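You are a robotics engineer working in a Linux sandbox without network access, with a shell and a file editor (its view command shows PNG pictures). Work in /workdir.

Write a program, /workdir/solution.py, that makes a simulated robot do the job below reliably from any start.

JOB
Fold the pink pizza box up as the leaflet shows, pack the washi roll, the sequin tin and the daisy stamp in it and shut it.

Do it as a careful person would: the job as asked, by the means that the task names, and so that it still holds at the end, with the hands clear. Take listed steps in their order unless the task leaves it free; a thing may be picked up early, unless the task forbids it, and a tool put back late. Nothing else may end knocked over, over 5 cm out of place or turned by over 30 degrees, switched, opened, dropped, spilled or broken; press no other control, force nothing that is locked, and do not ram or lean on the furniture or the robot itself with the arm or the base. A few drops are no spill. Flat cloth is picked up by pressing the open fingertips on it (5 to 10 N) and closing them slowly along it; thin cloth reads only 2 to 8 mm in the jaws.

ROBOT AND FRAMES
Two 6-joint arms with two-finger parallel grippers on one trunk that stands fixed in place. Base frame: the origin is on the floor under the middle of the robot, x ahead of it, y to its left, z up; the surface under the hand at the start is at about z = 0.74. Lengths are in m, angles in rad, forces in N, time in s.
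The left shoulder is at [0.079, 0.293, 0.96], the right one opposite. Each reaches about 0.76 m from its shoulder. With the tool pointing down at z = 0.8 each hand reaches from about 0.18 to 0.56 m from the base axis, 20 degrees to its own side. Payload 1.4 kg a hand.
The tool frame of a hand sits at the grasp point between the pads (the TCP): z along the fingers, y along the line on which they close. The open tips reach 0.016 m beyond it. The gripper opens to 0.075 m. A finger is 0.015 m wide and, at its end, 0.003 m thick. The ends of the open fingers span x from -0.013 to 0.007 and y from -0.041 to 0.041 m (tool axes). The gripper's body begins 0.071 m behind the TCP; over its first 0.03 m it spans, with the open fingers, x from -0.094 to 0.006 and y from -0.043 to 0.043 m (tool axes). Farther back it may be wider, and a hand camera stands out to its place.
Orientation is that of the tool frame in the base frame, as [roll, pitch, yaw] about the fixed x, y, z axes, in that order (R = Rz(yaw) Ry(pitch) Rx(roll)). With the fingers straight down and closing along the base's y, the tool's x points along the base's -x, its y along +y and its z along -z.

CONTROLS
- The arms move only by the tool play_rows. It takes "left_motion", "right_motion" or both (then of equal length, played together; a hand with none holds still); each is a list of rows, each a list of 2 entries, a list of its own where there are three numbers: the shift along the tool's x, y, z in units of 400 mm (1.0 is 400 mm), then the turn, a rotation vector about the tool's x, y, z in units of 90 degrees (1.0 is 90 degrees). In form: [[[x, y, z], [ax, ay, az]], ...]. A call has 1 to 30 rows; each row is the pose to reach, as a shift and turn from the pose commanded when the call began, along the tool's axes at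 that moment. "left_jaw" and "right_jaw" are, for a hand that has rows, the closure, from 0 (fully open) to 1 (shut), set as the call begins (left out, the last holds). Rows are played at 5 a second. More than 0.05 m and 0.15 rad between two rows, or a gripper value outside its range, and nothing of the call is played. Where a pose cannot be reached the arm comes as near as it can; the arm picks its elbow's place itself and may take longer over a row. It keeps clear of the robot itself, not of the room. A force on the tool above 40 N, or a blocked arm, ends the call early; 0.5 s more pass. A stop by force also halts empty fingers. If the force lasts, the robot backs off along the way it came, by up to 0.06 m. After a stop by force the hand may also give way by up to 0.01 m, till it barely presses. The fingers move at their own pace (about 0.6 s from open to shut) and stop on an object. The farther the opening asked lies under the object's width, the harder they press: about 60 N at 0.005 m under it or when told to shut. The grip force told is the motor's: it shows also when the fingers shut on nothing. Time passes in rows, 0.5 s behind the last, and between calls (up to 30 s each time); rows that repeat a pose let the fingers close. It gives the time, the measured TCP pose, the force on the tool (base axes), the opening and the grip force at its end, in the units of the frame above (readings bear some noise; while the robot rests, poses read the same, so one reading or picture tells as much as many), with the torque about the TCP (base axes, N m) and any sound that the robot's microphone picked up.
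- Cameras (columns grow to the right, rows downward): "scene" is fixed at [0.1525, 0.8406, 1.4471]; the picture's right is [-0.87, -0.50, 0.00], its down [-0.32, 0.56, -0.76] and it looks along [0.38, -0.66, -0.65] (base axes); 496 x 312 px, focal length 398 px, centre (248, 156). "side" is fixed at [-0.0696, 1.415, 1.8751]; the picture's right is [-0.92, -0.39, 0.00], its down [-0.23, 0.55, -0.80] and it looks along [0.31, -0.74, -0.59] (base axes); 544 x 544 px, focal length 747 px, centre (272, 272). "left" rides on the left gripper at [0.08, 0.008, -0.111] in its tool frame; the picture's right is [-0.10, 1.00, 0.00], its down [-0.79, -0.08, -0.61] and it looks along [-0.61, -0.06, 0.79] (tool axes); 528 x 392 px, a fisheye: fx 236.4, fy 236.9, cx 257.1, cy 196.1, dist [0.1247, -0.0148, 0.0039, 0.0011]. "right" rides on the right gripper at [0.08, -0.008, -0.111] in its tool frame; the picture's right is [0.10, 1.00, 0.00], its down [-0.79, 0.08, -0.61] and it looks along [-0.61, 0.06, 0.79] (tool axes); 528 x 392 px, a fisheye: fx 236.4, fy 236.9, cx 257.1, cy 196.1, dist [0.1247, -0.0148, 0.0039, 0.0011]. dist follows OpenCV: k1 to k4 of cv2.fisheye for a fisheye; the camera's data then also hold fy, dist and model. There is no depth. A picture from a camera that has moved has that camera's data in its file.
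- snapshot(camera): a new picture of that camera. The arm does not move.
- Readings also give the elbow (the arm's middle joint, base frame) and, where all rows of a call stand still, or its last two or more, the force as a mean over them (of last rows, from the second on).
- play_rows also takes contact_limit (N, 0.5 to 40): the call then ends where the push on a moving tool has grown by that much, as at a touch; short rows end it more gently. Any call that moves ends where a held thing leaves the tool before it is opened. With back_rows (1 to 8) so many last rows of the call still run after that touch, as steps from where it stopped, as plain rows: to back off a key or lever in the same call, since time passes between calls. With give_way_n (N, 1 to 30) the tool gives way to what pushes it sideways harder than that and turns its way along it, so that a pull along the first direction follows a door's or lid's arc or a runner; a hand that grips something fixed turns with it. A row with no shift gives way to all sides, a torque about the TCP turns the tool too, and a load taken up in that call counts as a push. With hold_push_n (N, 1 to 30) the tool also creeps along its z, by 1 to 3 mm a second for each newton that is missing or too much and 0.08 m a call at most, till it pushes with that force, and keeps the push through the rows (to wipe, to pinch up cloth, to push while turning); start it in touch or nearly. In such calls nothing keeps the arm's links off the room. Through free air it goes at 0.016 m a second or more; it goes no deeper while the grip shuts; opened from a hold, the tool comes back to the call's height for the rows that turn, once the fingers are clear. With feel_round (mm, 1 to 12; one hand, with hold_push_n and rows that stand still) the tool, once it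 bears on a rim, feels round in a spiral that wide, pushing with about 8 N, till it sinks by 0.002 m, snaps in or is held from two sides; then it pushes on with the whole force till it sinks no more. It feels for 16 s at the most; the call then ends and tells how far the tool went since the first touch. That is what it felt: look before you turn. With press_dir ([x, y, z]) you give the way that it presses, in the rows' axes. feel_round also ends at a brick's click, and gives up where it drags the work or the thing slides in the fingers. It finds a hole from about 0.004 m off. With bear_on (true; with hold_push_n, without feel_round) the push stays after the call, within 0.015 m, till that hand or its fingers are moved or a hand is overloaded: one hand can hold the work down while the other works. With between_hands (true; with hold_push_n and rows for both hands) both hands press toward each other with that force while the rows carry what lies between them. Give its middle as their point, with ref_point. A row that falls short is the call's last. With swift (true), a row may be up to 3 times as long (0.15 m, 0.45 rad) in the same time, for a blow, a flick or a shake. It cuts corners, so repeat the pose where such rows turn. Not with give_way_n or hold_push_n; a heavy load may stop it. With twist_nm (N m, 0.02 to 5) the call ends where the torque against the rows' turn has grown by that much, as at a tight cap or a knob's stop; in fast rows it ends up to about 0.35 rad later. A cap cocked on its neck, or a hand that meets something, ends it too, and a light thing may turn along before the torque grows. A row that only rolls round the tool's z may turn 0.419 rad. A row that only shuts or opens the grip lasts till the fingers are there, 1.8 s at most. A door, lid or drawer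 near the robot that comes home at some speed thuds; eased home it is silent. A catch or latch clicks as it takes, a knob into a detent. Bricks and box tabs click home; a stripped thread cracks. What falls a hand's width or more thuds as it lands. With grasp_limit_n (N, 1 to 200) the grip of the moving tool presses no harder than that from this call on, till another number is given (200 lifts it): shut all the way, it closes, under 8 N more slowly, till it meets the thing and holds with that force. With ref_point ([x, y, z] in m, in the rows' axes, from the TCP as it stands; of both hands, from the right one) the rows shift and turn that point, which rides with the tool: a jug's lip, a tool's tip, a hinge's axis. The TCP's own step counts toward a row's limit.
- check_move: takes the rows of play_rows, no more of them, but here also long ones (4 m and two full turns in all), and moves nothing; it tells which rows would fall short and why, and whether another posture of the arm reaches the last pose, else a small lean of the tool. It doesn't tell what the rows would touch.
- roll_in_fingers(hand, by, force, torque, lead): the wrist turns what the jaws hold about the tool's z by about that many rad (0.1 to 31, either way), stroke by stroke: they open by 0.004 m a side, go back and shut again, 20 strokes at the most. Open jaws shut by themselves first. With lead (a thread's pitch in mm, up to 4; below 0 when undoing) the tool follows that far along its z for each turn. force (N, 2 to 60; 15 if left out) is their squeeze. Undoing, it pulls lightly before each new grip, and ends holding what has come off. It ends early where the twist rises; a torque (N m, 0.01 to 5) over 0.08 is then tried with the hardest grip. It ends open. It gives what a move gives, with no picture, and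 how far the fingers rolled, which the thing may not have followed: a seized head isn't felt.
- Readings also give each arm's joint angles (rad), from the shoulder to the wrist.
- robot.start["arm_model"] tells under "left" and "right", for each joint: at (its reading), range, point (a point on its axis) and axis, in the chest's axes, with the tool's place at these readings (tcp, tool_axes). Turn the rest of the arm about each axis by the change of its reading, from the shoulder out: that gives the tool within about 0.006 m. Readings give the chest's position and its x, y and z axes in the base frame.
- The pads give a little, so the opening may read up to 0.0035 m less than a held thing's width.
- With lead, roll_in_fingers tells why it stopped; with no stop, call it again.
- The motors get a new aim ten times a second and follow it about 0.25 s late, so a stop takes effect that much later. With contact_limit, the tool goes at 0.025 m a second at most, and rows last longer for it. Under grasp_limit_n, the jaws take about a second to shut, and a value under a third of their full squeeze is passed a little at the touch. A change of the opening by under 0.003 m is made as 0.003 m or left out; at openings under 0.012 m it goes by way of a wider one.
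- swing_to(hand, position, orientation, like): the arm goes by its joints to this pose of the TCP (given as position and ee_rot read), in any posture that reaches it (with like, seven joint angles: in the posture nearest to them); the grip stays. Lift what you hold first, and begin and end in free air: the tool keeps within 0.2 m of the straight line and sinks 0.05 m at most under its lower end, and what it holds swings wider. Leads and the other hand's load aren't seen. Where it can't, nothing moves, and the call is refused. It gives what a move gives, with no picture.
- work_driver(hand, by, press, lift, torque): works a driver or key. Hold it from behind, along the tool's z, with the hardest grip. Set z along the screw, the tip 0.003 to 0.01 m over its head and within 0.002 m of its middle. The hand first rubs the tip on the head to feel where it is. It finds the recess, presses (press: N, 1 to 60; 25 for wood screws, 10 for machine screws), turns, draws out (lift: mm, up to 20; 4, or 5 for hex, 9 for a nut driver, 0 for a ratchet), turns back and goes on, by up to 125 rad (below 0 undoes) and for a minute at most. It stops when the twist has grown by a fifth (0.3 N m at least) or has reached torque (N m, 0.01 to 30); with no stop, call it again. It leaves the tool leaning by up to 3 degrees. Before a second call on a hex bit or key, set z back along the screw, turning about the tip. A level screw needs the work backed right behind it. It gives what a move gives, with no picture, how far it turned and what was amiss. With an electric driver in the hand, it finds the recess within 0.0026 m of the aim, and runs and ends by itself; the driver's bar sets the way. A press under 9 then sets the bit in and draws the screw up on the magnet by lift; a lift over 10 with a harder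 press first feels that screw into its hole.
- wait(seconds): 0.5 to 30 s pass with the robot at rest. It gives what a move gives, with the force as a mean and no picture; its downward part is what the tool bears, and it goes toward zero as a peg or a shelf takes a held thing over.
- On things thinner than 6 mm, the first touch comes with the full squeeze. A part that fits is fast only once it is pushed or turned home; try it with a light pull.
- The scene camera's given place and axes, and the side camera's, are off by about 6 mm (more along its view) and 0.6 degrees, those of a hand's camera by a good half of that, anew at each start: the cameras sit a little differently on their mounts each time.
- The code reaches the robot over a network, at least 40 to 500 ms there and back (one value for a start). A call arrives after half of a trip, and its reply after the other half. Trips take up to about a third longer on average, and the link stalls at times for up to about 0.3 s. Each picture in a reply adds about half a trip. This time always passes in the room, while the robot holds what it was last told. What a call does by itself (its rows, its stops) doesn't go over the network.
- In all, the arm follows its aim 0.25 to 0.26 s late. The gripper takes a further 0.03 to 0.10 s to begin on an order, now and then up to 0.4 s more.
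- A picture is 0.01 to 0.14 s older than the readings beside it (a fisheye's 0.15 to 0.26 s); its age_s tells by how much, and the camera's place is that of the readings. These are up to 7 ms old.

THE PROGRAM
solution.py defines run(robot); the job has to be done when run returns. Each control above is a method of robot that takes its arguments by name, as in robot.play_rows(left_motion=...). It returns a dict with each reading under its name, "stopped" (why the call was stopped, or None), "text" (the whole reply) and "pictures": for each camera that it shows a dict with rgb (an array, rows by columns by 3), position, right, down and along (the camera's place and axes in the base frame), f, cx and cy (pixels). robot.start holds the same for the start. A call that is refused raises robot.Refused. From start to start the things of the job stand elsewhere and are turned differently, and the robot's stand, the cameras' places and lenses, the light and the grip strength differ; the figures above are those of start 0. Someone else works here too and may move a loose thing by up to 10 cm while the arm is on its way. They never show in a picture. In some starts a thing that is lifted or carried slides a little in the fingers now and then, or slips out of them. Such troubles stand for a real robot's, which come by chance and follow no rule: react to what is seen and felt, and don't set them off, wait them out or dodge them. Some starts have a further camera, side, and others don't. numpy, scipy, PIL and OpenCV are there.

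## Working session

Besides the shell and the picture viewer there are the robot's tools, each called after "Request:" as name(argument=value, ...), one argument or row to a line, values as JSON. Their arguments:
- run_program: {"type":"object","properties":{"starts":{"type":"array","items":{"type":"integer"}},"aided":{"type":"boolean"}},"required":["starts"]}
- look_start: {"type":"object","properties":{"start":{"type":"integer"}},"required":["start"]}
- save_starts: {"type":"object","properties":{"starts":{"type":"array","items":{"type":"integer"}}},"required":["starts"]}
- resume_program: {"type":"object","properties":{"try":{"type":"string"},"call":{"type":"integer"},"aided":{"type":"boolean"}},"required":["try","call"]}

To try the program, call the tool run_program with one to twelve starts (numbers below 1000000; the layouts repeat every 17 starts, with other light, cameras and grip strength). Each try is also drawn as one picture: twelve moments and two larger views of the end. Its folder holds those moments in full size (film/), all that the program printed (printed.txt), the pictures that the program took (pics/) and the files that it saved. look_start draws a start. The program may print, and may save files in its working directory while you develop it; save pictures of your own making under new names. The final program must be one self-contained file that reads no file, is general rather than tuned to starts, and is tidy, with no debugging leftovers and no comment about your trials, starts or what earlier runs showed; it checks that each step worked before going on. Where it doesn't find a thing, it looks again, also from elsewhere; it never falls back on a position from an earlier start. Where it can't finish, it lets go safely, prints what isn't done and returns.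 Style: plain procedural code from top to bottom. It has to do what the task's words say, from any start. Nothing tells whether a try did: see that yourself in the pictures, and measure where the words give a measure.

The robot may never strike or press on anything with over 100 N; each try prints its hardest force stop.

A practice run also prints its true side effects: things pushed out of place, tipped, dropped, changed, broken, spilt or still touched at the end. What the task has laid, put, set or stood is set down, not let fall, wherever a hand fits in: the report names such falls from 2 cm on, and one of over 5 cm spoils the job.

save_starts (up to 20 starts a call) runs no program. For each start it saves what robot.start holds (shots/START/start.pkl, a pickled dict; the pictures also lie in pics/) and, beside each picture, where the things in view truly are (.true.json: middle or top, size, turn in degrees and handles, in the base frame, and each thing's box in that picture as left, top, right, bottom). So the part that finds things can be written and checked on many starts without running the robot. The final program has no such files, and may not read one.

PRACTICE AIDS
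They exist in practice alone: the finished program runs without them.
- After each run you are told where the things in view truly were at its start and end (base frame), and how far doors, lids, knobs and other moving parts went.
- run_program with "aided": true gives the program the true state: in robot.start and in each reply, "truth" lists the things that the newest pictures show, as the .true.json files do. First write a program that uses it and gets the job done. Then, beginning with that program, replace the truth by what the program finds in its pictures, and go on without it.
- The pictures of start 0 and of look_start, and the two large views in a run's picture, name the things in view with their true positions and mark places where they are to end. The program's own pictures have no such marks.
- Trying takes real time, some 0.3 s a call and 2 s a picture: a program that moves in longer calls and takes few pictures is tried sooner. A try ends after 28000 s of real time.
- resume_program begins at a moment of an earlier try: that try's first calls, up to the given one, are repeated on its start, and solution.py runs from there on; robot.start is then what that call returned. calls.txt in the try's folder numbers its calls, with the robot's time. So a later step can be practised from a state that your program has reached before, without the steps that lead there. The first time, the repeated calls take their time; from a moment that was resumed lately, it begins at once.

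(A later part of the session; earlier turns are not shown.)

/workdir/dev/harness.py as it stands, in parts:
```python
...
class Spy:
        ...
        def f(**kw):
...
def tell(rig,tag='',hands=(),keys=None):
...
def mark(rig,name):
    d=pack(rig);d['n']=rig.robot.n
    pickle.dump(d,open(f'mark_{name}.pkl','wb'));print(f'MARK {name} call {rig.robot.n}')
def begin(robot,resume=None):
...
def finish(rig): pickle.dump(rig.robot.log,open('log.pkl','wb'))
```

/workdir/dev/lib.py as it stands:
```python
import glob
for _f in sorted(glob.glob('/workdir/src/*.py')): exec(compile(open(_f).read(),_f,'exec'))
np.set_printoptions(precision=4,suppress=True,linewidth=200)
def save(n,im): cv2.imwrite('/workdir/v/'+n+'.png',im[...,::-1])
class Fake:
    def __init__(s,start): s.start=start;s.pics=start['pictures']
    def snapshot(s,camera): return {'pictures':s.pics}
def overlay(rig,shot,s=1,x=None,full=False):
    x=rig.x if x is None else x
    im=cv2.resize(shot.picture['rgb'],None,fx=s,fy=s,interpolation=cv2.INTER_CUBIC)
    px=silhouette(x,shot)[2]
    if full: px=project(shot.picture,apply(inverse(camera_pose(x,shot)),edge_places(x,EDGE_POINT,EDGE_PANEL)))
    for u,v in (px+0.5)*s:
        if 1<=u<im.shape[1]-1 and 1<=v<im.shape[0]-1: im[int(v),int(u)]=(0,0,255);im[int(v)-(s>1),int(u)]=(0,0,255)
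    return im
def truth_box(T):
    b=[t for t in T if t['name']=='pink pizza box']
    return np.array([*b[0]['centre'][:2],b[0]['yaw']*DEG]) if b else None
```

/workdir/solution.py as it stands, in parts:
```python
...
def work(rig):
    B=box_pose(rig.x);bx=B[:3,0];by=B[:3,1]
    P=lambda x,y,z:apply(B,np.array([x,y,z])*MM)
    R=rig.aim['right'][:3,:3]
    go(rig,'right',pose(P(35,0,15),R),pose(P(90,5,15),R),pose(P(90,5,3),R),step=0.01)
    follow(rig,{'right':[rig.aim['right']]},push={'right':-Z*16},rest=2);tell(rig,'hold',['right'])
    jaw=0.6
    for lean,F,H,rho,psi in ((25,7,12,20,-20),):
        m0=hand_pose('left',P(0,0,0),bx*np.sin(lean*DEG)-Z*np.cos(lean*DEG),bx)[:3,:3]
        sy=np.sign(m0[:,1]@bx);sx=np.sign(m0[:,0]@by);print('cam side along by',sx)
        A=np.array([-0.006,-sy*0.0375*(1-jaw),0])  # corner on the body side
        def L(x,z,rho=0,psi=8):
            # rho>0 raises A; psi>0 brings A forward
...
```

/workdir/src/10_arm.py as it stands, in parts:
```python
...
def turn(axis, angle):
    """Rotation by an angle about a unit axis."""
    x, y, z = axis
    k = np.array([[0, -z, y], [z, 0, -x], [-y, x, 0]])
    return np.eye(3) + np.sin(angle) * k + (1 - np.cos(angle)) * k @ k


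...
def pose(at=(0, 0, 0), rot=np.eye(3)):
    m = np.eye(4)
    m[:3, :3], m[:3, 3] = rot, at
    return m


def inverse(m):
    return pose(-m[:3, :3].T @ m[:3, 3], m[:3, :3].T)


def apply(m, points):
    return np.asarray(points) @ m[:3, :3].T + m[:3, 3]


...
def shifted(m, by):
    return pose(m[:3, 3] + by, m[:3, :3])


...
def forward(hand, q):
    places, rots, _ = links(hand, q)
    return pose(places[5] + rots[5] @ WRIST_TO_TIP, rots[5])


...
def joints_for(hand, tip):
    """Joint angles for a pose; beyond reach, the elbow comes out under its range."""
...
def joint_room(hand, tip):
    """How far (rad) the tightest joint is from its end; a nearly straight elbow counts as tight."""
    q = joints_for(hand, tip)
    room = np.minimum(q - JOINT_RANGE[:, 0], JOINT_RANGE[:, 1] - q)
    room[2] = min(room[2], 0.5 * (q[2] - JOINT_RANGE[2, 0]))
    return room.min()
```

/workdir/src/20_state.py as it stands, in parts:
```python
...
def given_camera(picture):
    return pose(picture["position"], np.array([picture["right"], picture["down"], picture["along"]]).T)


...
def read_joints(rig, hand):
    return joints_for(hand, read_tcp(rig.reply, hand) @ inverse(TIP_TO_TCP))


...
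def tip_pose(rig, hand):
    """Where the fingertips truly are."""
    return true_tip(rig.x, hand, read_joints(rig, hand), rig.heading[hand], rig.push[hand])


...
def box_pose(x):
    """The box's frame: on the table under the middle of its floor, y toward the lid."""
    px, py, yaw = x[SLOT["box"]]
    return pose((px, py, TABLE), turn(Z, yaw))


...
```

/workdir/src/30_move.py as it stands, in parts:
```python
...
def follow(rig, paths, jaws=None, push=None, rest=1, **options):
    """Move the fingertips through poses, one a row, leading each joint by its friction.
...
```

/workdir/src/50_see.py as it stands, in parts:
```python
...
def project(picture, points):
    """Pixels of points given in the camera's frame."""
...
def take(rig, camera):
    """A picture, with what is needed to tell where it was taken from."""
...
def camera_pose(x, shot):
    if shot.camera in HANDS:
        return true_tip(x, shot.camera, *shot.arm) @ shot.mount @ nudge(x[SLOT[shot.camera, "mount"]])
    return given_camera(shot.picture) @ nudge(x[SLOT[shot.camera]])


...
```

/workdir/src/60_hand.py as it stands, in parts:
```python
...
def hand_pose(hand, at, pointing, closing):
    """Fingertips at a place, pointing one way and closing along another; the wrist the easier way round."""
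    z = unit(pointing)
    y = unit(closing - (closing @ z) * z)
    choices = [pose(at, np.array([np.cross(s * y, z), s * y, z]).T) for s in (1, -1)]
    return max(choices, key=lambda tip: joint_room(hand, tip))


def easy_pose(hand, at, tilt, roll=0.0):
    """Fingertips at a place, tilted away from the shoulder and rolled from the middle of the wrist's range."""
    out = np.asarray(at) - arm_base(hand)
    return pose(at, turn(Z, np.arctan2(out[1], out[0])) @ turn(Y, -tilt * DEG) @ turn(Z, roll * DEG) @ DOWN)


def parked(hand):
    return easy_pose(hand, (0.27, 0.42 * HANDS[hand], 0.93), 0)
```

Request:
resume_program(
  try="007_start8",
  call=28,
  aided=true,
)

```text
start 8: the program ran to its end; ended at 89 s after 16 calls; force stops 0; side effects: swap box is still touched; picture: runs/012_start8/film.png
truly, at the start (base frame, m): pink pizza box middle [0.38, 0.124, 0.741], turned -89.0 degrees; washi roll middle [0.336, -0.255, 0.752], turned -18.0 degrees; pink pizza box inside top [0.382, 0.124, 0.743], turned -89.0 degrees; sequin tin middle [0.381, -0.194, 0.752], turned -6.0 degrees; daisy stamp middle [0.384, -0.119, 0.753], turned -26.0 degrees; goods tray middle [0.37, -0.19, 0.746], turned -18.0 degrees; pink pizza box right front ear middle [0.288, 0.021, 0.741], turned to -0.0 degrees (shut 90.0, open 0.0); pink pizza box wall top middle [0.26, 0.121, 0.741], turned to -0.0 degrees (shut 90.0, open 0.0); pink pizza box front wall middle [0.287, 0.122, 0.741], turned to -0.0 degrees (shut 90.0, open 0.0); pink pizza box inner wall middle [0.233, 0.121, 0.741], turned to 0.0 degrees (shut 90.0, open 0.0); pink pizza box right side middle [0.383, 0.023, 0.741], turned to -0.0 degrees (shut 90.0, open 0.0); pink pizza box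 left front ear middle [0.283, 0.222, 0.741], turned to -0.0 degrees (shut 90.0, open 0.0); pink pizza box left side middle [0.378, 0.224, 0.741], turned to -0.0 degrees (shut 90.0, open 0.0); pink pizza box right back ear middle [0.475, 0.025, 0.741], turned to 0.0 degrees (shut 90.0, open 0.0); pink pizza box back wall middle [0.474, 0.126, 0.741], turned to -0.0 degrees (shut 90.0, open 0.0); pink pizza box left back ear middle [0.471, 0.226, 0.741], turned to 0.0 degrees (shut 90.0, open 0.0)
truly, at the end (base frame, m): pink pizza box middle [0.38, 0.106, 0.741], turned -86.0 degrees; washi roll middle [0.336, -0.255, 0.752], turned -18.0 degrees; pink pizza box inside top [0.382, 0.106, 0.743], turned -86.0 degrees; sequin tin middle [0.381, -0.194, 0.752], turned -6.0 degrees; daisy stamp middle [0.384, -0.119, 0.753], turned -26.0 degrees; pink pizza box right side middle [0.387, 0.006, 0.741], turned to 0.1 degrees (shut 90.0, open 0.0); pink pizza box left side middle [0.373, 0.207, 0.742], turned to -0.0 degrees (shut 90.0, open 0.0); pink pizza box left front ear middle [0.279, 0.2, 0.742], turned to 0.0 degrees (shut 90.0, open 0.0); pink pizza box right front ear middle [0.292, 0.0, 0.742], turned to 0.0 degrees (shut 90.0, open 0.0); pink pizza box right back ear middle [0.479, 0.012, 0.742], turned to 0.1 degrees (shut 90.0, open 0.0); pink pizza box left back ear middle [0.466, 0.212, 0.742], turned to 0.1 degrees (shut 90.0, open 0.0); pink pizza box front wall middle [0.287, 0.1, 0.742], turned to 0.0 degrees (shut 90.0, open 0.0); pink pizza box back wall middle [0.473, 0.112, 0.741], turned to 0.1 degrees (shut 90.0, open 0.0); pink pizza box wall top middle [0.26, 0.098, 0.742], turned to -0.0 degrees (shut 90.0, open 0.0); pink pizza box inner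 wall middle [0.233, 0.097, 0.742], turned to -0.0 degrees (shut 90.0, open 0.0); pink pizza box right lid wing middle [0.57, 0.028, 0.742], turned to 0.0 degrees (shut 90.0, open 0.0)
truly, parts that move: pink pizza box right front ear turns from 90 (shut) to 0 (open) degrees: -0 at the start, -0 to -0 on the way, 0 at the end; pink pizza box wall top turns from 90 (shut) to 0 (open) degrees: -0 at the start, -0 to -0 on the way, -0 at the end; pink pizza box front wall turns from 90 (shut) to 0 (open) degrees: -0 at the start, -0 to -0 on the way, 0 at the end; pink pizza box inner wall turns from 90 (shut) to 0 (open) degrees: 0 at the start, 0 to 0 on the way, -0 at the end; pink pizza box right side turns from 90 (shut) to 0 (open) degrees: -0 at the start, -0 to 0.1 on the way, 0.1 at the end; pink pizza box left front ear turns from 90 (shut) to 0 (open) degrees: -0 at the start, -0 to -0 on the way, 0 at the end; pink pizza box left side turns from 90 (shut) to 0 (open) degrees: -0 at the start, -0 to -0 on the way, -0 at the end; pink pizza box right back ear turns from 90 (shut) to 0 (open) degrees: 0 at the start, 0 to 0.1 on the way, 0.1 at the end
[30 67s] hold  box 380,106,-86 |r at 87,-1,4.3 err -3.2,-6.2,1.3 F [ 0. -2. 21.]
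cam side along by -1.0
[32 71s]  A [-135.5   -3.8    1.2] B [-137.1  -15.7    1.3] F[-2.  1. 10.]  box 380,106,-86
[33 73s]  A [-115.6    1.6    2.2] B [-117.3  -10.3    2. ] F[-1.  0.  1.]  box 380,106,-86
[34 74s]  A [-108.8   -3.4    1.4] B [-110.5  -15.2    1.4] F[-1. -4.  1.]  box 380,106,-86
[35 76s] up A [-102.2   -1.5   12.4] B [-103.9  -13.4   12.3] F[ 1.  0. -3.]  box 380,106,-86
[36 78s] up A [-102.4   -3.    17.6] B [-104.   -14.8   17.6] F[-0. -1. -3.]  box 380,106,-86
[37 80s] roll A [-97.8  -8.3  20.1] B [-99.3 -19.5  16.1] F[-0.  4. -2.]  box 380,106,-86
[38 83s] yaw A [-95.1  -6.7  18.7] B [-91.5 -17.6  15.2] F[-3.  3. -2.]  box 380,106,-86
[41 86s] in A [-88.8  -4.7  19.2] B [-85.  -15.5  15.6] F[-1.  0.  3.]  box 380,106,-86
[42 88s] in A [-80.7  -2.6  19.3] B [-77.  -13.4  15.7] F[-1. -3.  2.]  box 380,106,-86
MARK under call 44
```

```bash
cd /workdir; sed -i "s/    go(rig,'right',pose(P(35,0,15),R),pose(P(90,5,15),R),pose(P(90,5,3),R),step=0.01)/    go(rig,'right',pose(P(35,0,15),R));go(rig,'right',pose(P(90,5,15),R),pose(P(90,5,3),R),step=0.01)/" solution.py
```

```text
(no output)
```

Request:
resume_program(
  try="007_start8",
  call=28,
  aided=true,
)

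```text
start 8: the program ran to its end; ended at 90 s after 17 calls; force stops 0; side effects: swap box right side is still touched; swap box left side is still touched; picture: runs/013_start8/film.png
truly, at the start (base frame, m): pink pizza box middle [0.38, 0.124, 0.741], turned -89.0 degrees; washi roll middle [0.336, -0.255, 0.752], turned -18.0 degrees; pink pizza box inside top [0.382, 0.124, 0.743], turned -89.0 degrees; sequin tin middle [0.381, -0.194, 0.752], turned -6.0 degrees; daisy stamp middle [0.384, -0.119, 0.753], turned -26.0 degrees; goods tray middle [0.37, -0.19, 0.746], turned -18.0 degrees; pink pizza box right front ear middle [0.288, 0.021, 0.741], turned to -0.0 degrees (shut 90.0, open 0.0); pink pizza box wall top middle [0.26, 0.121, 0.741], turned to -0.0 degrees (shut 90.0, open 0.0); pink pizza box front wall middle [0.287, 0.122, 0.741], turned to -0.0 degrees (shut 90.0, open 0.0); pink pizza box inner wall middle [0.233, 0.121, 0.741], turned to 0.0 degrees (shut 90.0, open 0.0); pink pizza box right side middle [0.383, 0.023, 0.741], turned to -0.0 degrees (shut 90.0, open 0.0); pink pizza box left front ear middle [0.283, 0.222, 0.741], turned to -0.0 degrees (shut 90.0, open 0.0); pink pizza box left side middle [0.378, 0.224, 0.741], turned to -0.0 degrees (shut 90.0, open 0.0); pink pizza box right back ear middle [0.475, 0.025, 0.741], turned to 0.0 degrees (shut 90.0, open 0.0); pink pizza box back wall middle [0.474, 0.126, 0.741], turned to -0.0 degrees (shut 90.0, open 0.0); pink pizza box left back ear middle [0.471, 0.226, 0.741], turned to 0.0 degrees (shut 90.0, open 0.0)
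truly, at the end (base frame, m): pink pizza box middle [0.382, 0.124, 0.744], turned -89.0 degrees; washi roll middle [0.336, -0.255, 0.752], turned -18.0 degrees; pink pizza box inside top [0.383, 0.124, 0.745], turned -89.0 degrees; sequin tin middle [0.381, -0.194, 0.752], turned -6.0 degrees; daisy stamp middle [0.384, -0.119, 0.753], turned -26.0 degrees; pink pizza box right side middle [0.384, 0.024, 0.741], turned to 1.7 degrees (shut 90.0, open 0.0); pink pizza box left side middle [0.379, 0.225, 0.747], turned to 1.0 degrees (shut 90.0, open 0.0); pink pizza box left front ear middle [0.284, 0.222, 0.747], turned to -0.0 degrees (shut 90.0, open 0.0); pink pizza box right front ear middle [0.289, 0.022, 0.741], turned to 0.1 degrees (shut 90.0, open 0.0); pink pizza box right back ear middle [0.477, 0.026, 0.742], turned to 0.1 degrees (shut 90.0, open 0.0); pink pizza box left back ear middle [0.472, 0.227, 0.747], turned to 0.0 degrees (shut 90.0, open 0.0); pink pizza box front wall middle [0.288, 0.122, 0.744], turned to 0.2 degrees (shut 90.0, open 0.0); pink pizza box back wall middle [0.475, 0.126, 0.744], turned to 0.6 degrees (shut 90.0, open 0.0); pink pizza box wall top middle [0.261, 0.121, 0.744], turned to -0.0 degrees (shut 90.0, open 0.0); pink pizza box inner wall middle [0.234, 0.121, 0.744], turned to -0.0 degrees (shut 90.0, open 0.0); pink pizza box right lid wing middle [0.568, 0.039, 0.742], turned to 0.2 degrees (shut 90.0, open 0.0)
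truly, parts that move: pink pizza box right front ear turns from 90 (shut) to 0 (open) degrees: -0 at the start, -0 to 0.1 on the way, 0.1 at the end; pink pizza box wall top turns from 90 (shut) to 0 (open) degrees: -0 at the start, -0 to -0 on the way, -0 at the end; pink pizza box front wall turns from 90 (shut) to 0 (open) degrees: -0 at the start, -0 to 0.2 on the way, 0.2 at the end; pink pizza box inner wall turns from 90 (shut) to 0 (open) degrees: 0 at the start, 0 to 0 on the way, -0 at the end; pink pizza box right side turns from 90 (shut) to 0 (open) degrees: -0 at the start, -0 to 2.8 on the way, 1.7 at the end; pink pizza box left front ear turns from 90 (shut) to 0 (open) degrees: -0 at the start, -0 to -0 on the way, -0 at the end; pink pizza box left side turns from 90 (shut) to 0 (open) degrees: -0 at the start, -0 to 1 on the way, 1 at the end; pink pizza box right back ear turns from 90 (shut) to 0 (open) degrees: 0 at the start, 0 to 0.1 on the way, 0.1 at the end
[31 68s] hold  box 382,125,-89 |r at 90,1,4.6 err -0.1,-3.5,1.6 F [ 1. -0. 24.]
cam side along by -1.0
[33 72s]  A [-136.7   -0.7    1.4] B [-138.3  -12.5    1.4] F[-2.  2. 10.]  box 382,125,-89
[34 74s]  A [-126.     0.2    1.5] B [-127.5  -11.7    1.4] F[-6.  1.  5.]  box 382,125,-89
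[35 75s]  A [-125.5   -0.7    1.1] B [-127.2  -12.6    1.1] F[-6. -3.  4.]  box 382,125,-89
[36 77s] up A [-125.3   -1.2    4.6] B [-127.   -13.1    4.7] F[-5.  1. -2.]  box 382,125,-89 tilt 1
[37 79s] up A [-125.1   -1.3   11. ] B [-126.8  -13.2   11.1] F[-5.  1. -2.] Rs=2 box 382,125,-89 tilt 2
[38 81s] roll A [-125.    -0.1   11.9] B [-126.5  -11.3    7.8] F[-6.  3. -2.] Rs=3 bw=1 box 382,125,-89 tilt 3
[39 84s] yaw A [-127.7   -0.    10.9] B [-124.   -10.6    6.7] F[-10.   3.  -1.] Ls=1 Rs=2 box 382,125,-89 tilt 2
[42 87s] in A [-127.3   -0.2   10. ] B [-123.5  -10.8    5.7] F[-11.  -1.  -1.] Ls=1 Rs=2 box 382,125,-89 tilt 2
[43 89s] in A [-126.8   -0.2    8.5] B [-123.   -10.8    4.1] F[-12.  -3.   1.] Ls=1 Rs=2 box 382,124,-89 tilt 2
MARK under call 45
```

```bash
cd /workdir; cat > solution.py <<'EOF'
import sys; sys.path.insert(0,'/workdir/dev')
from harness import *
def run(robot):
    rig=begin(robot,('013_start8','under'))
    try: work(rig)
    finally: finish(rig)
def work(rig):
    B=box_pose(rig.x);bx=B[:3,0];by=B[:3,1]
    P=lambda x,y,z:apply(B,np.array([x,y,z])*MM)
    jaw=0.6
    def rot(lean): return hand_pose('left',P(-100,0,10),bx*np.sin(lean*DEG)-Z*np.cos(lean*DEG),bx)[:3,:3]
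    sy=np.sign(rot(25)[:,1]@bx)
    A=np.array([0,-sy*0.0375*(1-jaw),0])
    def L(x,z,lean): r=rot(lean);return pose(P(x,-5,z)-r@A,r)
    def st(t=''):
        m=tip_pose(rig,'left');p=apply(inverse(B)@m,A)*1e3;f=B[:3,:3].T@rig.reply['left_wrist_force']
        tell(rig,f"{t} {p.round(1)} F{f.round(0)} FR{(B[:3,:3].T@rig.reply['right_wrist_force']).round(0)}")
    m=rig.aim['left'];Bc=A+(0.006,0,0)
    r=turn(by,-22*DEG)@m[:3,:3]
    print((B[:3,:3].T@m[:3,:3]).round(2),(B[:3,:3].T@r).round(2))
    go(rig,'left',pose(P(-121,-11,7)-m[:3,:3]@Bc,m[:3,:3]),push=bx*5);st()
    go(rig,'left',pose(P(-120,-11,9)-r@Bc,r),push=bx*5,swing=0.05);st('lean')
    go(rig,'left',pose(P(-112,-11,9)-r@Bc,r),push=bx*5,step=0.002);st('in')
    go(rig,'left',L(-114,9,55),swing=0.05);st('flat')
    R=rig.aim['right'][:3,:3]
    go(rig,'right',pose(P(90,5,25),R));go(rig,'right',pose(P(0,5,25),R),pose(P(0,5,3),R),step=0.01);st('moved')
    follow(rig,{'right':[rig.aim['right']]},push={'right':-Z*16},rest=2);st('hold')
    def arc(a,r=38):
        c,s=np.cos(a*DEG),np.sin(a*DEG)
        return L(-76.5-r*c-1.4*s,1.4+r*s-1.4*c,np.interp(a,[40,70],[55,40]))
    now=15
    for a in (20,30,45,25,10,60,75,90,70,55,40,105,120,135,115,100,85,70):
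        go(rig,'left',*[arc(t) for t in np.linspace(now,a,5)[1:]],step=0.005);now=a;st(f'arc {a}')
        if a in (90,135): take(rig,'scene')
    rig.reply=rig.robot.wait(seconds=20);st('wait')
    take(rig,'scene')
    mark(rig,'folded')
EOF
```

```text
(no output)
```

Request:
resume_program(
  try="013_start8",
  call=45,
  aided=true,
)

```text
start 8: the program ran to its end; ended at 164 s after 29 calls; force stops 0; side effects: swap box is still touched; swap box left side is still touched; picture: runs/014_start8/film.png
truly, at the start (base frame, m): pink pizza box middle [0.38, 0.124, 0.741], turned -89.0 degrees; washi roll middle [0.336, -0.255, 0.752], turned -18.0 degrees; pink pizza box inside top [0.382, 0.124, 0.743], turned -89.0 degrees; sequin tin middle [0.381, -0.194, 0.752], turned -6.0 degrees; daisy stamp middle [0.384, -0.119, 0.753], turned -26.0 degrees; goods tray middle [0.37, -0.19, 0.746], turned -18.0 degrees; pink pizza box right front ear middle [0.288, 0.021, 0.741], turned to -0.0 degrees (shut 90.0, open 0.0); pink pizza box wall top middle [0.26, 0.121, 0.741], turned to -0.0 degrees (shut 90.0, open 0.0); pink pizza box front wall middle [0.287, 0.122, 0.741], turned to -0.0 degrees (shut 90.0, open 0.0); pink pizza box inner wall middle [0.233, 0.121, 0.741], turned to 0.0 degrees (shut 90.0, open 0.0); pink pizza box right side middle [0.383, 0.023, 0.741], turned to -0.0 degrees (shut 90.0, open 0.0); pink pizza box left front ear middle [0.283, 0.222, 0.741], turned to -0.0 degrees (shut 90.0, open 0.0); pink pizza box left side middle [0.378, 0.224, 0.741], turned to -0.0 degrees (shut 90.0, open 0.0); pink pizza box right back ear middle [0.475, 0.025, 0.741], turned to 0.0 degrees (shut 90.0, open 0.0);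 pink pizza box back wall middle [0.474, 0.126, 0.741], turned to -0.0 degrees (shut 90.0, open 0.0); pink pizza box left back ear middle [0.471, 0.226, 0.741], turned to 0.0 degrees (shut 90.0, open 0.0)
truly, at the end (base frame, m): pink pizza box middle [0.378, 0.119, 0.741], turned -89.0 degrees; washi roll middle [0.336, -0.255, 0.752], turned -18.0 degrees; pink pizza box inside top [0.38, 0.119, 0.743], turned -89.0 degrees; sequin tin middle [0.381, -0.194, 0.752], turned -6.0 degrees; daisy stamp middle [0.384, -0.119, 0.753], turned -26.0 degrees; pink pizza box left side middle [0.377, 0.208, 0.762], turned to 57.3 degrees (shut 90.0, open 0.0); pink pizza box back wall middle [0.472, 0.121, 0.741], turned to 0.1 degrees (shut 90.0, open 0.0); pink pizza box front wall middle [0.285, 0.117, 0.742], turned to 0.6 degrees (shut 90.0, open 0.0); pink pizza box left front ear middle [0.282, 0.206, 0.762], turned to -0.0 degrees (shut 90.0, open 0.0); pink pizza box right side middle [0.381, 0.018, 0.742], turned to 1.3 degrees (shut 90.0, open 0.0); pink pizza box left back ear middle [0.469, 0.21, 0.762], turned to 0.0 degrees (shut 90.0, open 0.0); pink pizza box wall top middle [0.258, 0.116, 0.742], turned to -0.0 degrees (shut 90.0, open 0.0); pink pizza box right back ear middle [0.473, 0.02, 0.742], turned to 0.1 degrees (shut 90.0, open 0.0); pink pizza box right front ear middle [0.286, 0.016, 0.742], turned to 0.1 degrees (shut 90.0, open 0.0); pink pizza box inner wall middle [0.231, 0.116, 0.742], turned to -0.0 degrees (shut 90.0, open 0.0); pink pizza box lid middle [0.56, 0.123, 0.742], turned to 0.0 degrees (shut 90.0, open 0.0)
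truly, parts that move: pink pizza box right front ear turns from 90 (shut) to 0 (open) degrees: -0 at the start, -0 to 0.1 on the way, 0.1 at the end; pink pizza box wall top turns from 90 (shut) to 0 (open) degrees: -0 at the start, -0 to -0 on the way, -0 at the end; pink pizza box front wall turns from 90 (shut) to 0 (open) degrees: -0 at the start, -0 to 1 on the way, 0.6 at the end; pink pizza box inner wall turns from 90 (shut) to 0 (open) degrees: 0 at the start, 0 to 0 on the way, -0 at the end; pink pizza box right side turns from 90 (shut) to 0 (open) degrees: -0 at the start, -0 to 8.7 on the way, 1.3 at the end; pink pizza box left front ear turns from 90 (shut) to 0 (open) degrees: -0 at the start, -0 to -0 on the way, -0 at the end; pink pizza box left side turns from 90 (shut) to 0 (open) degrees: -0 at the start, -0 to 100.1 on the way, 57.3 at the end; pink pizza box right back ear turns from 90 (shut) to 0 (open) degrees: 0 at the start, 0 to 0.2 on the way, 0.1 at the end
]
 [-0.2  -0.71 -0.68]]
[46 91s]  [-124.9   -5.7    7. ] F[-3. -2.  2.] FR[ 2. -1. 23.] Ls=1 Rs=2 box 382,124,-89 tilt 2
[47 94s] lean [-117.    -8.8   10.1] F[-1. -0.  2.] FR[ 2. -1. 23.] Ls=2 Rs=5 bw=2 box 382,124,-89 tilt 5
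[48 95s] in [-103.7  -14.6   11.9] F[-3.  3. -2.] FR[ 1. -1. 25.] Ls=2 Rs=9 bw=2 Rw=1 box 382,123,-89 tilt 9
[49 99s] flat [-115.2   -2.7    6.2] F[ 1. -3.  0.] FR[ 1. -2. 24.] Ls=2 Rs=3 fw=1 Rw=1 box 382,124,-89 tilt 3
[51 105s] moved [-114.6   -5.3    6.8] F[ 1. -3.  0.] FR[ 3. -1.  6.] Ls=7 Rs=2 box 378,119,-89 tilt 1
[52 107s] hold [-114.8   -5.3    5.7] F[ 0. -4.  0.] FR[ 1. -2. 22.] Ls=10 Rs=1 box 378,119,-89
[53 109s] arc 20 [-114.7   -6.8    7.1] F[-3.  4. -6.] FR[-1. -2. 22.] Ls=11 Rs=1 box 378,119,-89
[54 111s] arc 30 [-114.4   -6.7    9.9] F[-4.  3. -7.] FR[ 1. -2. 23.] Ls=14 Rs=1 box 378,119,-89
[55 113s] arc 45 [-113.1   -6.9   14.4] F[-4.  3. -5.] FR[ 1. -1. 23.] Ls=20 Rs=1 box 378,119,-89
[56 114s] arc 25 [-118.    -7.1    8.2] F[ 1. -3.  2.] FR[ 1. -2. 22.] Ls=10 Rs=1 box 378,119,-89
[57 116s] arc 10 [-116.6   -6.6    3.5] F[ 2. -4.  3.] FR[ 0. -3. 23.] Ls=6 Rs=1 box 378,119,-89
[58 119s] arc 60 [-110.7   -7.6   21.7] F[-5.  3. -4.] FR[-0. -1. 22.] Ls=29 Rs=1 box 378,119,-89
[59 121s] arc 75 [-104.9   -7.3   29.1] F[-6.  2. -2.] FR[ 0. -2. 23.] Ls=41 Rs=1 box 378,119,-89
[60 122s] arc 90 [-93.   -6.1  30.6] F[-6.  3. -2.] FR[ 0. -1. 23.] Ls=54 Rs=1 box 378,119,-89
[62 125s] arc 70 [-98.4  -6.9  28.6] F[ 0. -4. -1.] FR[ 1. -2. 23.] Ls=48 Rs=1 box 378,119,-89
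[63 126s] arc 55 [-104.4   -7.    25.6] F[ 2. -3. -1.] FR[ 1. -2. 24.] Ls=40 Rs=1 box 378,119,-89
[64 128s] arc 40 [-108.3   -6.5   20.3] F[ 1. -3.  2.] FR[ 1. -2. 23.] Ls=30 Rs=1 box 378,119,-89
[65 132s] arc 105 [-86.8  -6.2  29.2] F[-8.  3. -2.] FR[ 1. -3. 23.] Ls=60 Rs=1 box 378,119,-89
[66 134s] arc 120 [-79.1  -5.5  26.3] F[-8. -1.  3.] FR[ 1. -2. 23.] Ls=73 Rs=1 box 378,119,-89
[67 135s] arc 135 [-69.4  -5.5  24. ] F[-7. -1.  6.] FR[ 0. -2. 24.] Ls=97 Rs=1 box 378,119,-89
[69 138s] arc 115 [-74.6  -5.9  26.8] F[-2. -1. -3.] FR[ 1. -2. 22.] Ls=83 Rs=1 box 378,119,-89
[70 139s] arc 100 [-79.9  -6.1  31.3] F[-0. -1. -4.] FR[ 1. -2. 23.] Ls=76 Rs=1 box 378,119,-89
[71 141s] arc 85 [-86.2  -6.   34.3] F[ 1. -4.  0.] FR[ 2. -1. 23.] Ls=69 Rs=1 box 378,119,-89
[72 143s] arc 70 [-94.   -5.7  33.4] F[ 2. -4.  0.] FR[ 1. -2. 22.] Ls=58 Rs=1 box 378,119,-89
[73 164s] wait [-94.4  -5.3  33.6] F[ 0. -3.  1.] FR[ 0. -2. 22.] Ls=57 Rs=1 box 378,119,-89
MARK folded call 74
```

```bash
cd /workdir; cat > solution.py <<'EOF'
import sys; sys.path.insert(0,'/workdir/dev')
from harness import *
def run(robot):
    rig=begin(robot,('014_start8','folded'))
    try: work(rig)
    finally: finish(rig)
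def work(rig):
    rig.x[SLOT['box']]=(0.3785,0.119,-89*DEG)
    B=box_pose(rig.x);bx=B[:3,0];by=B[:3,1]
    P=lambda x,y,z:apply(B,np.array([x,y,z])*MM)
    def rot(lean): return hand_pose('left',P(-100,0,10),bx*np.sin(lean*DEG)-Z*np.cos(lean*DEG),bx)[:3,:3]
    def L(x,z,lean): r=rot(lean);return pose(P(x,0,z),r)
    def st(t=''):
        m=tip_pose(rig,'left');p=(inverse(B)@m)[:3,3]*1e3;f=B[:3,:3].T@rig.reply['left_wrist_force']
        tell(rig,f"{t} {p.round(1)} F{f.round(0)}")
    go(rig,'left',shifted(rig.aim['left'],-bx*0.05));st('off')
    go(rig,'left',L(-140,30,40),jaw=1,rest=3);st('off')
    take(rig,'scene')
    def arc(a,r=36):
        c,s=np.cos(a*DEG),np.sin(a*DEG)
        return L(-76.5-r*c-3*s,1.4+r*s-3*c,np.interp(a,[40,130,180],[40,40,20]))
    def force(a,f): return f*(bx*np.sin(a*DEG)+Z*np.cos(a*DEG))
    for a in (100,120,140,160,175):
        aa=np.linspace(50,a,12)
        go(rig,'left',arc(50))
        follow(rig,{'left':[arc(t) for t in aa]},push={'left':[force(t,f) for t,f in zip(aa,np.linspace(0,3,12))]});st(f'arc {a}')
        if a==140: rig.reply=rig.robot.wait(seconds=10);st('held')
        aa=aa[::-1]
        follow(rig,{'left':[arc(t) for t in aa]+[L(-135,28,40)]},push={'left':[force(t,f) for t,f in zip(aa,np.linspace(3,0,12))]+[0*Z]});st(f'off')
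    rig.reply=rig.robot.wait(seconds=25);st('wait')
    take(rig,'scene');take(rig,'left')
    mark(rig,'folded')
EOF
```

```text
(no output)
```

Request:
resume_program(
  try="014_start8",
  call=74,
  aided=true,
)

```text
start 8: the program ran to its end; ended at 248 s after 22 calls; force stops 0; side effects: swap box is still touched; picture: runs/015_start8/film.png
truly, at the start (base frame, m): pink pizza box middle [0.38, 0.124, 0.741], turned -89.0 degrees; washi roll middle [0.336, -0.255, 0.752], turned -18.0 degrees; pink pizza box inside top [0.382, 0.124, 0.743], turned -89.0 degrees; sequin tin middle [0.381, -0.194, 0.752], turned -6.0 degrees; daisy stamp middle [0.384, -0.119, 0.753], turned -26.0 degrees; goods tray middle [0.37, -0.19, 0.746], turned -18.0 degrees; pink pizza box right front ear middle [0.288, 0.021, 0.741], turned to -0.0 degrees (shut 90.0, open 0.0); pink pizza box wall top middle [0.26, 0.121, 0.741], turned to -0.0 degrees (shut 90.0, open 0.0); pink pizza box front wall middle [0.287, 0.122, 0.741], turned to -0.0 degrees (shut 90.0, open 0.0); pink pizza box inner wall middle [0.233, 0.121, 0.741], turned to 0.0 degrees (shut 90.0, open 0.0); pink pizza box right side middle [0.383, 0.023, 0.741], turned to -0.0 degrees (shut 90.0, open 0.0); pink pizza box left front ear middle [0.283, 0.222, 0.741], turned to -0.0 degrees (shut 90.0, open 0.0); pink pizza box left side middle [0.378, 0.224, 0.741], turned to -0.0 degrees (shut 90.0, open 0.0); pink pizza box right back ear middle [0.475, 0.025, 0.741], turned to 0.0 degrees (shut 90.0, open 0.0); pink pizza box back wall middle [0.474, 0.126, 0.741], turned to -0.0 degrees (shut 90.0, open 0.0); pink pizza box left back ear middle [0.471, 0.226, 0.741], turned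 to 0.0 degrees (shut 90.0, open 0.0)
truly, at the end (base frame, m): pink pizza box middle [0.379, 0.119, 0.741], turned -89.0 degrees; washi roll middle [0.336, -0.255, 0.752], turned -18.0 degrees; pink pizza box inside top [0.381, 0.119, 0.743], turned -89.0 degrees; sequin tin middle [0.381, -0.194, 0.752], turned -6.0 degrees; daisy stamp middle [0.384, -0.119, 0.753], turned -26.0 degrees; pink pizza box left side middle [0.377, 0.198, 0.765], turned to 82.5 degrees (shut 90.0, open 0.0); pink pizza box back wall middle [0.472, 0.121, 0.741], turned to 0.1 degrees (shut 90.0, open 0.0); pink pizza box front wall middle [0.286, 0.117, 0.742], turned to 0.2 degrees (shut 90.0, open 0.0); pink pizza box right side middle [0.381, 0.018, 0.742], turned to 1.2 degrees (shut 90.0, open 0.0); pink pizza box left back ear middle [0.47, 0.202, 0.765], turned to -2.8 degrees (shut 90.0, open 0.0); pink pizza box wall top middle [0.258, 0.116, 0.742], turned to -0.0 degrees (shut 90.0, open 0.0); pink pizza box left front ear middle [0.282, 0.198, 0.765], turned to -2.7 degrees (shut 90.0, open 0.0); pink pizza box right back ear middle [0.474, 0.02, 0.742], turned to 0.1 degrees (shut 90.0, open 0.0); pink pizza box right front ear middle [0.286, 0.016, 0.742], turned to 0.1 degrees (shut 90.0, open 0.0); pink pizza box inner wall middle [0.231, 0.116, 0.742], turned to -0.0 degrees (shut 90.0, open 0.0); pink pizza box lid middle [0.56, 0.123, 0.742], turned to -0.1 degrees (shut 90.0, open 0.0)
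truly, parts that move: pink pizza box right front ear turns from 90 (shut) to 0 (open) degrees: -0 at the start, -0 to 0.1 on the way, 0.1 at the end; pink pizza box wall top turns from 90 (shut) to 0 (open) degrees: -0 at the start, -0 to -0 on the way, -0 at the end; pink pizza box front wall turns from 90 (shut) to 0 (open) degrees: -0 at the start, -0 to 1 on the way, 0.2 at the end; pink pizza box inner wall turns from 90 (shut) to 0 (open) degrees: 0 at the start, 0 to 0 on the way, -0 at the end; pink pizza box right side turns from 90 (shut) to 0 (open) degrees: -0 at the start, -0 to 8.7 on the way, 1.2 at the end; pink pizza box left front ear turns from 90 (shut) to 0 (open) degrees: -0 at the start, -13.1 to -0 on the way, -2.7 at the end; pink pizza box left side turns from 90 (shut) to 0 (open) degrees: -0 at the start, -0 to 141.5 on the way, 82.5 at the end; pink pizza box right back ear turns from 90 (shut) to 0 (open) degrees: 0 at the start, 0 to 0.2 on the way, 0.1 at the end
[75 166s] off [-134.7  -13.    44.5] F[ 1. -5.  1.] Ls=51 Rs=1 box 378,119,-89
[76 168s] off [-141.1   -0.2   27.6] F[ 2. -3.  1.] Ls=51 Rs=1 box 378,119,-89
[79 173s] arc 100 [-74.   -1.9  34.4] F[-5.  4. -3.] Ls=100 Rs=1 box 378,119,-89
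[80 176s] off [-136.    -0.    27.8] F[ 2. -4.  1.] Ls=54 Rs=1 box 379,119,-89
[82 181s] arc 120 [-61.2  -2.6  32.3] F[-3. -0.  3.] Ls=121 Rs=1 box 379,119,-89
[83 185s] off [-137.2   -0.1   26.2] F[ 2. -4.  1.] Ls=62 Rs=1 box 379,119,-89
[85 190s] arc 140 [-53.4  -1.5  27.2] F[-4.  2.  2.] Ls=136 Rs=1 Lfe=-2 Lbe=-2 box 379,119,-89
[86 201s] held [-53.4  -1.5  27.1] F[-4.  2.  2.] Ls=136 Rs=1 Lfe=-3 Lbe=-3 box 379,119,-89
[87 204s] off [-137.    -0.4   25.7] F[ 1. -5.  2.] Ls=80 Rs=1 Lfe=-1 Lbe=-1 box 379,119,-89
[89 209s] arc 160 [-49.5  -2.3  24.9] F[-6. -3.  8.] Ls=142 Rs=1 Lfe=-13 Lbe=-13 box 379,119,-89
[90 213s] off [-135.7    1.8   26.4] F[ 2. -3.  1.] Ls=82 Rs=1 Lfe=-3 Lbe=-3 box 379,119,-89
[92 218s] arc 175 [-51.3  -1.   24.9] F[-13.  -3.  17.] Ls=138 Rs=1 Lfe=-10 Lbe=-10 box 379,119,-89
[93 221s] off [-137.     0.5   27.4] F[ 1. -4.  2.] Ls=82 Rs=1 Lfe=-3 Lbe=-3 box 379,119,-89
[94 247s] wait [-137.5    0.1   26.8] F[ 1. -3.  2.] Ls=82 Rs=1 Lfe=-3 Lbe=-3 box 379,119,-89
MARK folded call 96
```

```bash
cd /workdir; cat > solution.py <<'EOF'
import sys; sys.path.insert(0,'/workdir/dev')
from harness import *
def run(robot):
    rig=begin(robot,('015_start8','folded'))
    try: work(rig)
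    finally: finish(rig)
def work(rig):
    B=box_pose(rig.x);bx=B[:3,0];by=B[:3,1]
    P=lambda x,y,z:apply(B,np.array([x,y,z])*MM)
    def rot(lean): return hand_pose('left',P(-100,0,10),bx*np.sin(lean*DEG)-Z*np.cos(lean*DEG),bx)[:3,:3]
    def L(x,z,lean): r=rot(lean);return pose(P(x,0,z),r)
    def st(t=''):
        m=tip_pose(rig,'left');p=(inverse(B)@m)[:3,3]*1e3;f=B[:3,:3].T@rig.reply['left_wrist_force']
        tell(rig,f"{t} {p.round(1)} F{f.round(0)}")
    def arc(a,r=36):
        c,s=np.cos(a*DEG),np.sin(a*DEG)
        return L(-76.5-r*c-3*s,1.4+r*s-3*c,np.interp(a,[40,130,180],[40,40,20]))
    def force(a,f): return f*(bx*np.sin(a*DEG)+Z*np.cos(a*DEG))
    for a,n in ((138,1),(138,3)):
        aa=np.linspace(70,a,12)
        go(rig,'left',arc(70))
        follow(rig,{'left':[arc(t) for t in aa]},push={'left':[force(t,f) for t,f in zip(aa,np.linspace(0,3,12))]});st(f'arc {a}')
        for i in range(n): rig.reply=rig.robot.wait(seconds=30)
        st('held')
        aa=aa[::-1]
        follow(rig,{'left':[arc(t) for t in aa]+[L(-135,28,40)]},push={'left':[force(t,f) for t,f in zip(aa,np.linspace(3,0,12))]+[0*Z]});st(f'off')
    go(rig,'right',shifted(rig.aim['right'],Z*0.1));go(rig,'right',parked('right'))
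    go(rig,'left',shifted(rig.aim['left'],Z*0.15),jaw=0)
    C=given_camera(rig.robot.start['pictures']['scene']) if 'scene' in rig.robot.start.get('pictures',{}) else camera_pose(rig.x,take(rig,'scene'))
    z=-C[:3,0];mid=C[:3,3]+C[:3,2]*0.62
    go(rig,'left',easy_pose('left',(0.45,0.45,1.0),45))
    for k,xd in enumerate((C[:3,1],C[:3,2],-C[:3,1],-C[:3,2])):
        m=pose(mid+z*0.12,np.array([xd,np.cross(z,xd),z]).T);print(k,joint_room('left',m))
        if joint_room('left',m)>0.03:
            q0=read_joints(rig,'left');q1=joints_for('left',m)
            follow(rig,{'left':[forward('left',q0+(q1-q0)*t) for t in np.linspace(0,1,28)[1:]]},rest=2)
            s=take(rig,'scene');pickle.dump((s.picture,inverse(camera_pose(rig.x,s))@tip_pose(rig,'left')),open(f'hand{k}.pkl','wb'))
    st('end')
EOF
```

```text
(no output)
```

Request:
resume_program(
  try="015_start8",
  call=96,
  aided=true,
)

```text
start 8: the program ran to its end; ended at 419 s after 19 calls; force stops 0; side effects: none; picture: runs/016_start8/film.png
truly, at the start (base frame, m): pink pizza box middle [0.38, 0.124, 0.741], turned -89.0 degrees; washi roll middle [0.336, -0.255, 0.752], turned -18.0 degrees; pink pizza box inside top [0.382, 0.124, 0.743], turned -89.0 degrees; sequin tin middle [0.381, -0.194, 0.752], turned -6.0 degrees; daisy stamp middle [0.384, -0.119, 0.753], turned -26.0 degrees; goods tray middle [0.37, -0.19, 0.746], turned -18.0 degrees; pink pizza box right front ear middle [0.288, 0.021, 0.741], turned to -0.0 degrees (shut 90.0, open 0.0); pink pizza box wall top middle [0.26, 0.121, 0.741], turned to -0.0 degrees (shut 90.0, open 0.0); pink pizza box front wall middle [0.287, 0.122, 0.741], turned to -0.0 degrees (shut 90.0, open 0.0); pink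 pizza box inner wall middle [0.233, 0.121, 0.741], turned to 0.0 degrees (shut 90.0, open 0.0); pink pizza box right side middle [0.383, 0.023, 0.741], turned to -0.0 degrees (shut 90.0, open 0.0); pink pizza box left front ear middle [0.283, 0.222, 0.741], turned to -0.0 degrees (shut 90.0, open 0.0); pink pizza box left side middle [0.378, 0.224, 0.741], turned to -0.0 degrees (shut 90.0, open 0.0); pink pizza box right back ear middle [0.475, 0.025, 0.741], turned to 0.0 degrees (shut 90.0, open 0.0); pink pizza box back wall middle [0.474, 0.126, 0.741], turned to -0.0 degrees (shut 90.0, open 0.0); pink pizza box left back ear middle [0.471, 0.226, 0.741], turned to 0.0 degrees (shut 90.0, open 0.0)
truly, at the end (base frame, m): pink pizza box middle [0.373, 0.109, 0.741], turned -88.0 degrees; washi roll middle [0.336, -0.255, 0.752], turned -18.0 degrees; pink pizza box inside top [0.375, 0.11, 0.743], turned -88.0 degrees; sequin tin middle [0.381, -0.194, 0.752], turned -6.0 degrees; daisy stamp middle [0.384, -0.119, 0.753], turned -26.0 degrees; pink pizza box left back ear middle [0.463, 0.194, 0.765], turned to -3.0 degrees (shut 90.0, open 0.0); pink pizza box left side middle [0.37, 0.189, 0.765], turned to 82.3 degrees (shut 90.0, open 0.0); pink pizza box left lid wing middle [0.554, 0.206, 0.742], turned to 0.0 degrees (shut 90.0, open 0.0); pink pizza box back wall middle [0.466, 0.113, 0.742], turned to 0.0 degrees (shut 90.0, open 0.0); pink pizza box left front ear middle [0.276, 0.187, 0.765], turned to -3.0 degrees (shut 90.0, open 0.0); pink pizza box lid middle [0.554, 0.116, 0.742], turned to -0.1 degrees (shut 90.0, open 0.0); goods tray middle [0.37, -0.19, 0.746], turned -18.0 degrees; pink pizza box lid flap middle [0.638, 0.118, 0.742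], turned to 0.0 degrees (shut 90.0, open 0.0); pink pizza box front wall middle [0.28, 0.106, 0.742], turned to 0.1 degrees (shut 90.0, open 0.0); pink pizza box right back ear middle [0.469, 0.012, 0.742], turned to 0.1 degrees (shut 90.0, open 0.0); pink pizza box right lid wing middle [0.56, 0.026, 0.742], turned to 0.9 degrees (shut 90.0, open 0.0)
truly, parts that move: pink pizza box right front ear turns from 90 (shut) to 0 (open) degrees: -0 at the start, -0 to 0.1 on the way, 0.1 at the end; pink pizza box wall top turns from 90 (shut) to 0 (open) degrees: -0 at the start, -0 to -0 on the way, -0 at the end; pink pizza box front wall turns from 90 (shut) to 0 (open) degrees: -0 at the start, -0 to 0.6 on the way, 0.1 at the end; pink pizza box inner wall turns from 90 (shut) to 0 (open) degrees: 0 at the start, 0 to 0 on the way, -0 at the end; pink pizza box right side turns from 90 (shut) to 0 (open) degrees: -0 at the start, -0 to 1.3 on the way, 1 at the end; pink pizza box left front ear turns from 90 (shut) to 0 (open) degrees: -0 at the start, -13.1 to -0 on the way, -3 at the end; pink pizza box left side turns from 90 (shut) to 0 (open) degrees: -0 at the start, -0 to 141.5 on the way, 82.3 at the end; pink pizza box right back ear turns from 90 (shut) to 0 (open) degrees: 0 at the start, 0 to 0.1 on the way, 0.1 at the end
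[98 253s] arc 138 [-51.2  -2.5  28. ] F[-4.  4.  2.] Ls=137 Rs=1 Lfe=-5 Lbe=-5 box 379,119,-89
[99 284s] held [-51.1  -2.4  27.9] F[-3.  3.  2.] Ls=137 Rs=1 Lfe=-6 Lbe=-6 box 379,119,-89
[100 288s] off [-137.1   -0.9   24.5] F[ 1. -4.  2.] Ls=82 Rs=1 Lfe=-3 Lbe=-3 box 379,119,-89
[102 293s] arc 138 [-51.5  -2.2  27.7] F[-5.  3.  2.] Ls=137 Rs=1 Lfe=-5 Lbe=-5 box 379,119,-89
[105 385s] held [-51.6  -1.9  27.9] F[-2.  2.  1.] Ls=136 Rs=1 Lfe=-5 Lbe=-5 box 380,118,-89
[106 389s] off [-136.4    1.3   27.4] F[-0. -4.  2.] Ls=82 Rs=1 Lfe=-3 Lbe=-3 box 380,118,-89
0 0.39912969657507835
1 0.2589583258998185
2 -0.3926080101532228
3 -0.21560820584036566
[115 418s] end [-164.2   97.2  249.1] F[ 2.  3. -2.] Ls=82 Lfe=-3 Lbe=-3 box 373,109,-88
```

```bash
cd /workdir; cat > /tmp/a.py <<'EOF'
import sys,pickle; sys.path.insert(0,'/workdir/dev')
from lib import *
ims=[]
for k in (0,1):
    pic,T=pickle.load(open(f'runs/016_start8/hand{k}.pkl','rb'))
    s=2.0
    a=np.arange(-170,170,1/s)*MM;zz=np.arange(-300,20,1/s)*MM
    Zg,A=np.meshgrid(zz,a)
    pts=np.stack([A,0*A,Zg],-1) if k==0 else np.stack([0*A,A,Zg],-1)
    px=project(pic,apply(T,pts)).astype(np.float32)
    im=cv2.remap(pic['rgb'],px[...,0],px[...,1],cv2.INTER_CUBIC)
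    im=(255*(im/255.)**0.6).astype(np.uint8)
    for v in range(-150,170,50):
        r=int((v+170)*s);im[r,::4]=(0,255,0);cv2.putText(im,str(v),(0,r),0,0.4,(0,255,0))
    for v in range(-250,20,50):
        c=int((v+300)*s);im[::4,c]=(0,255,0);cv2.putText(im,str(v),(c,12),0,0.4,(0,255,0))
    ims.append(im);print(inverse(T)[:3,3])
save('a',np.hstack(ims))
EOF
python3 /tmp/a.py
```

```text
[ 0.007   0.6229 -0.1197]
[-0.6207 -0.0023 -0.1194]
```

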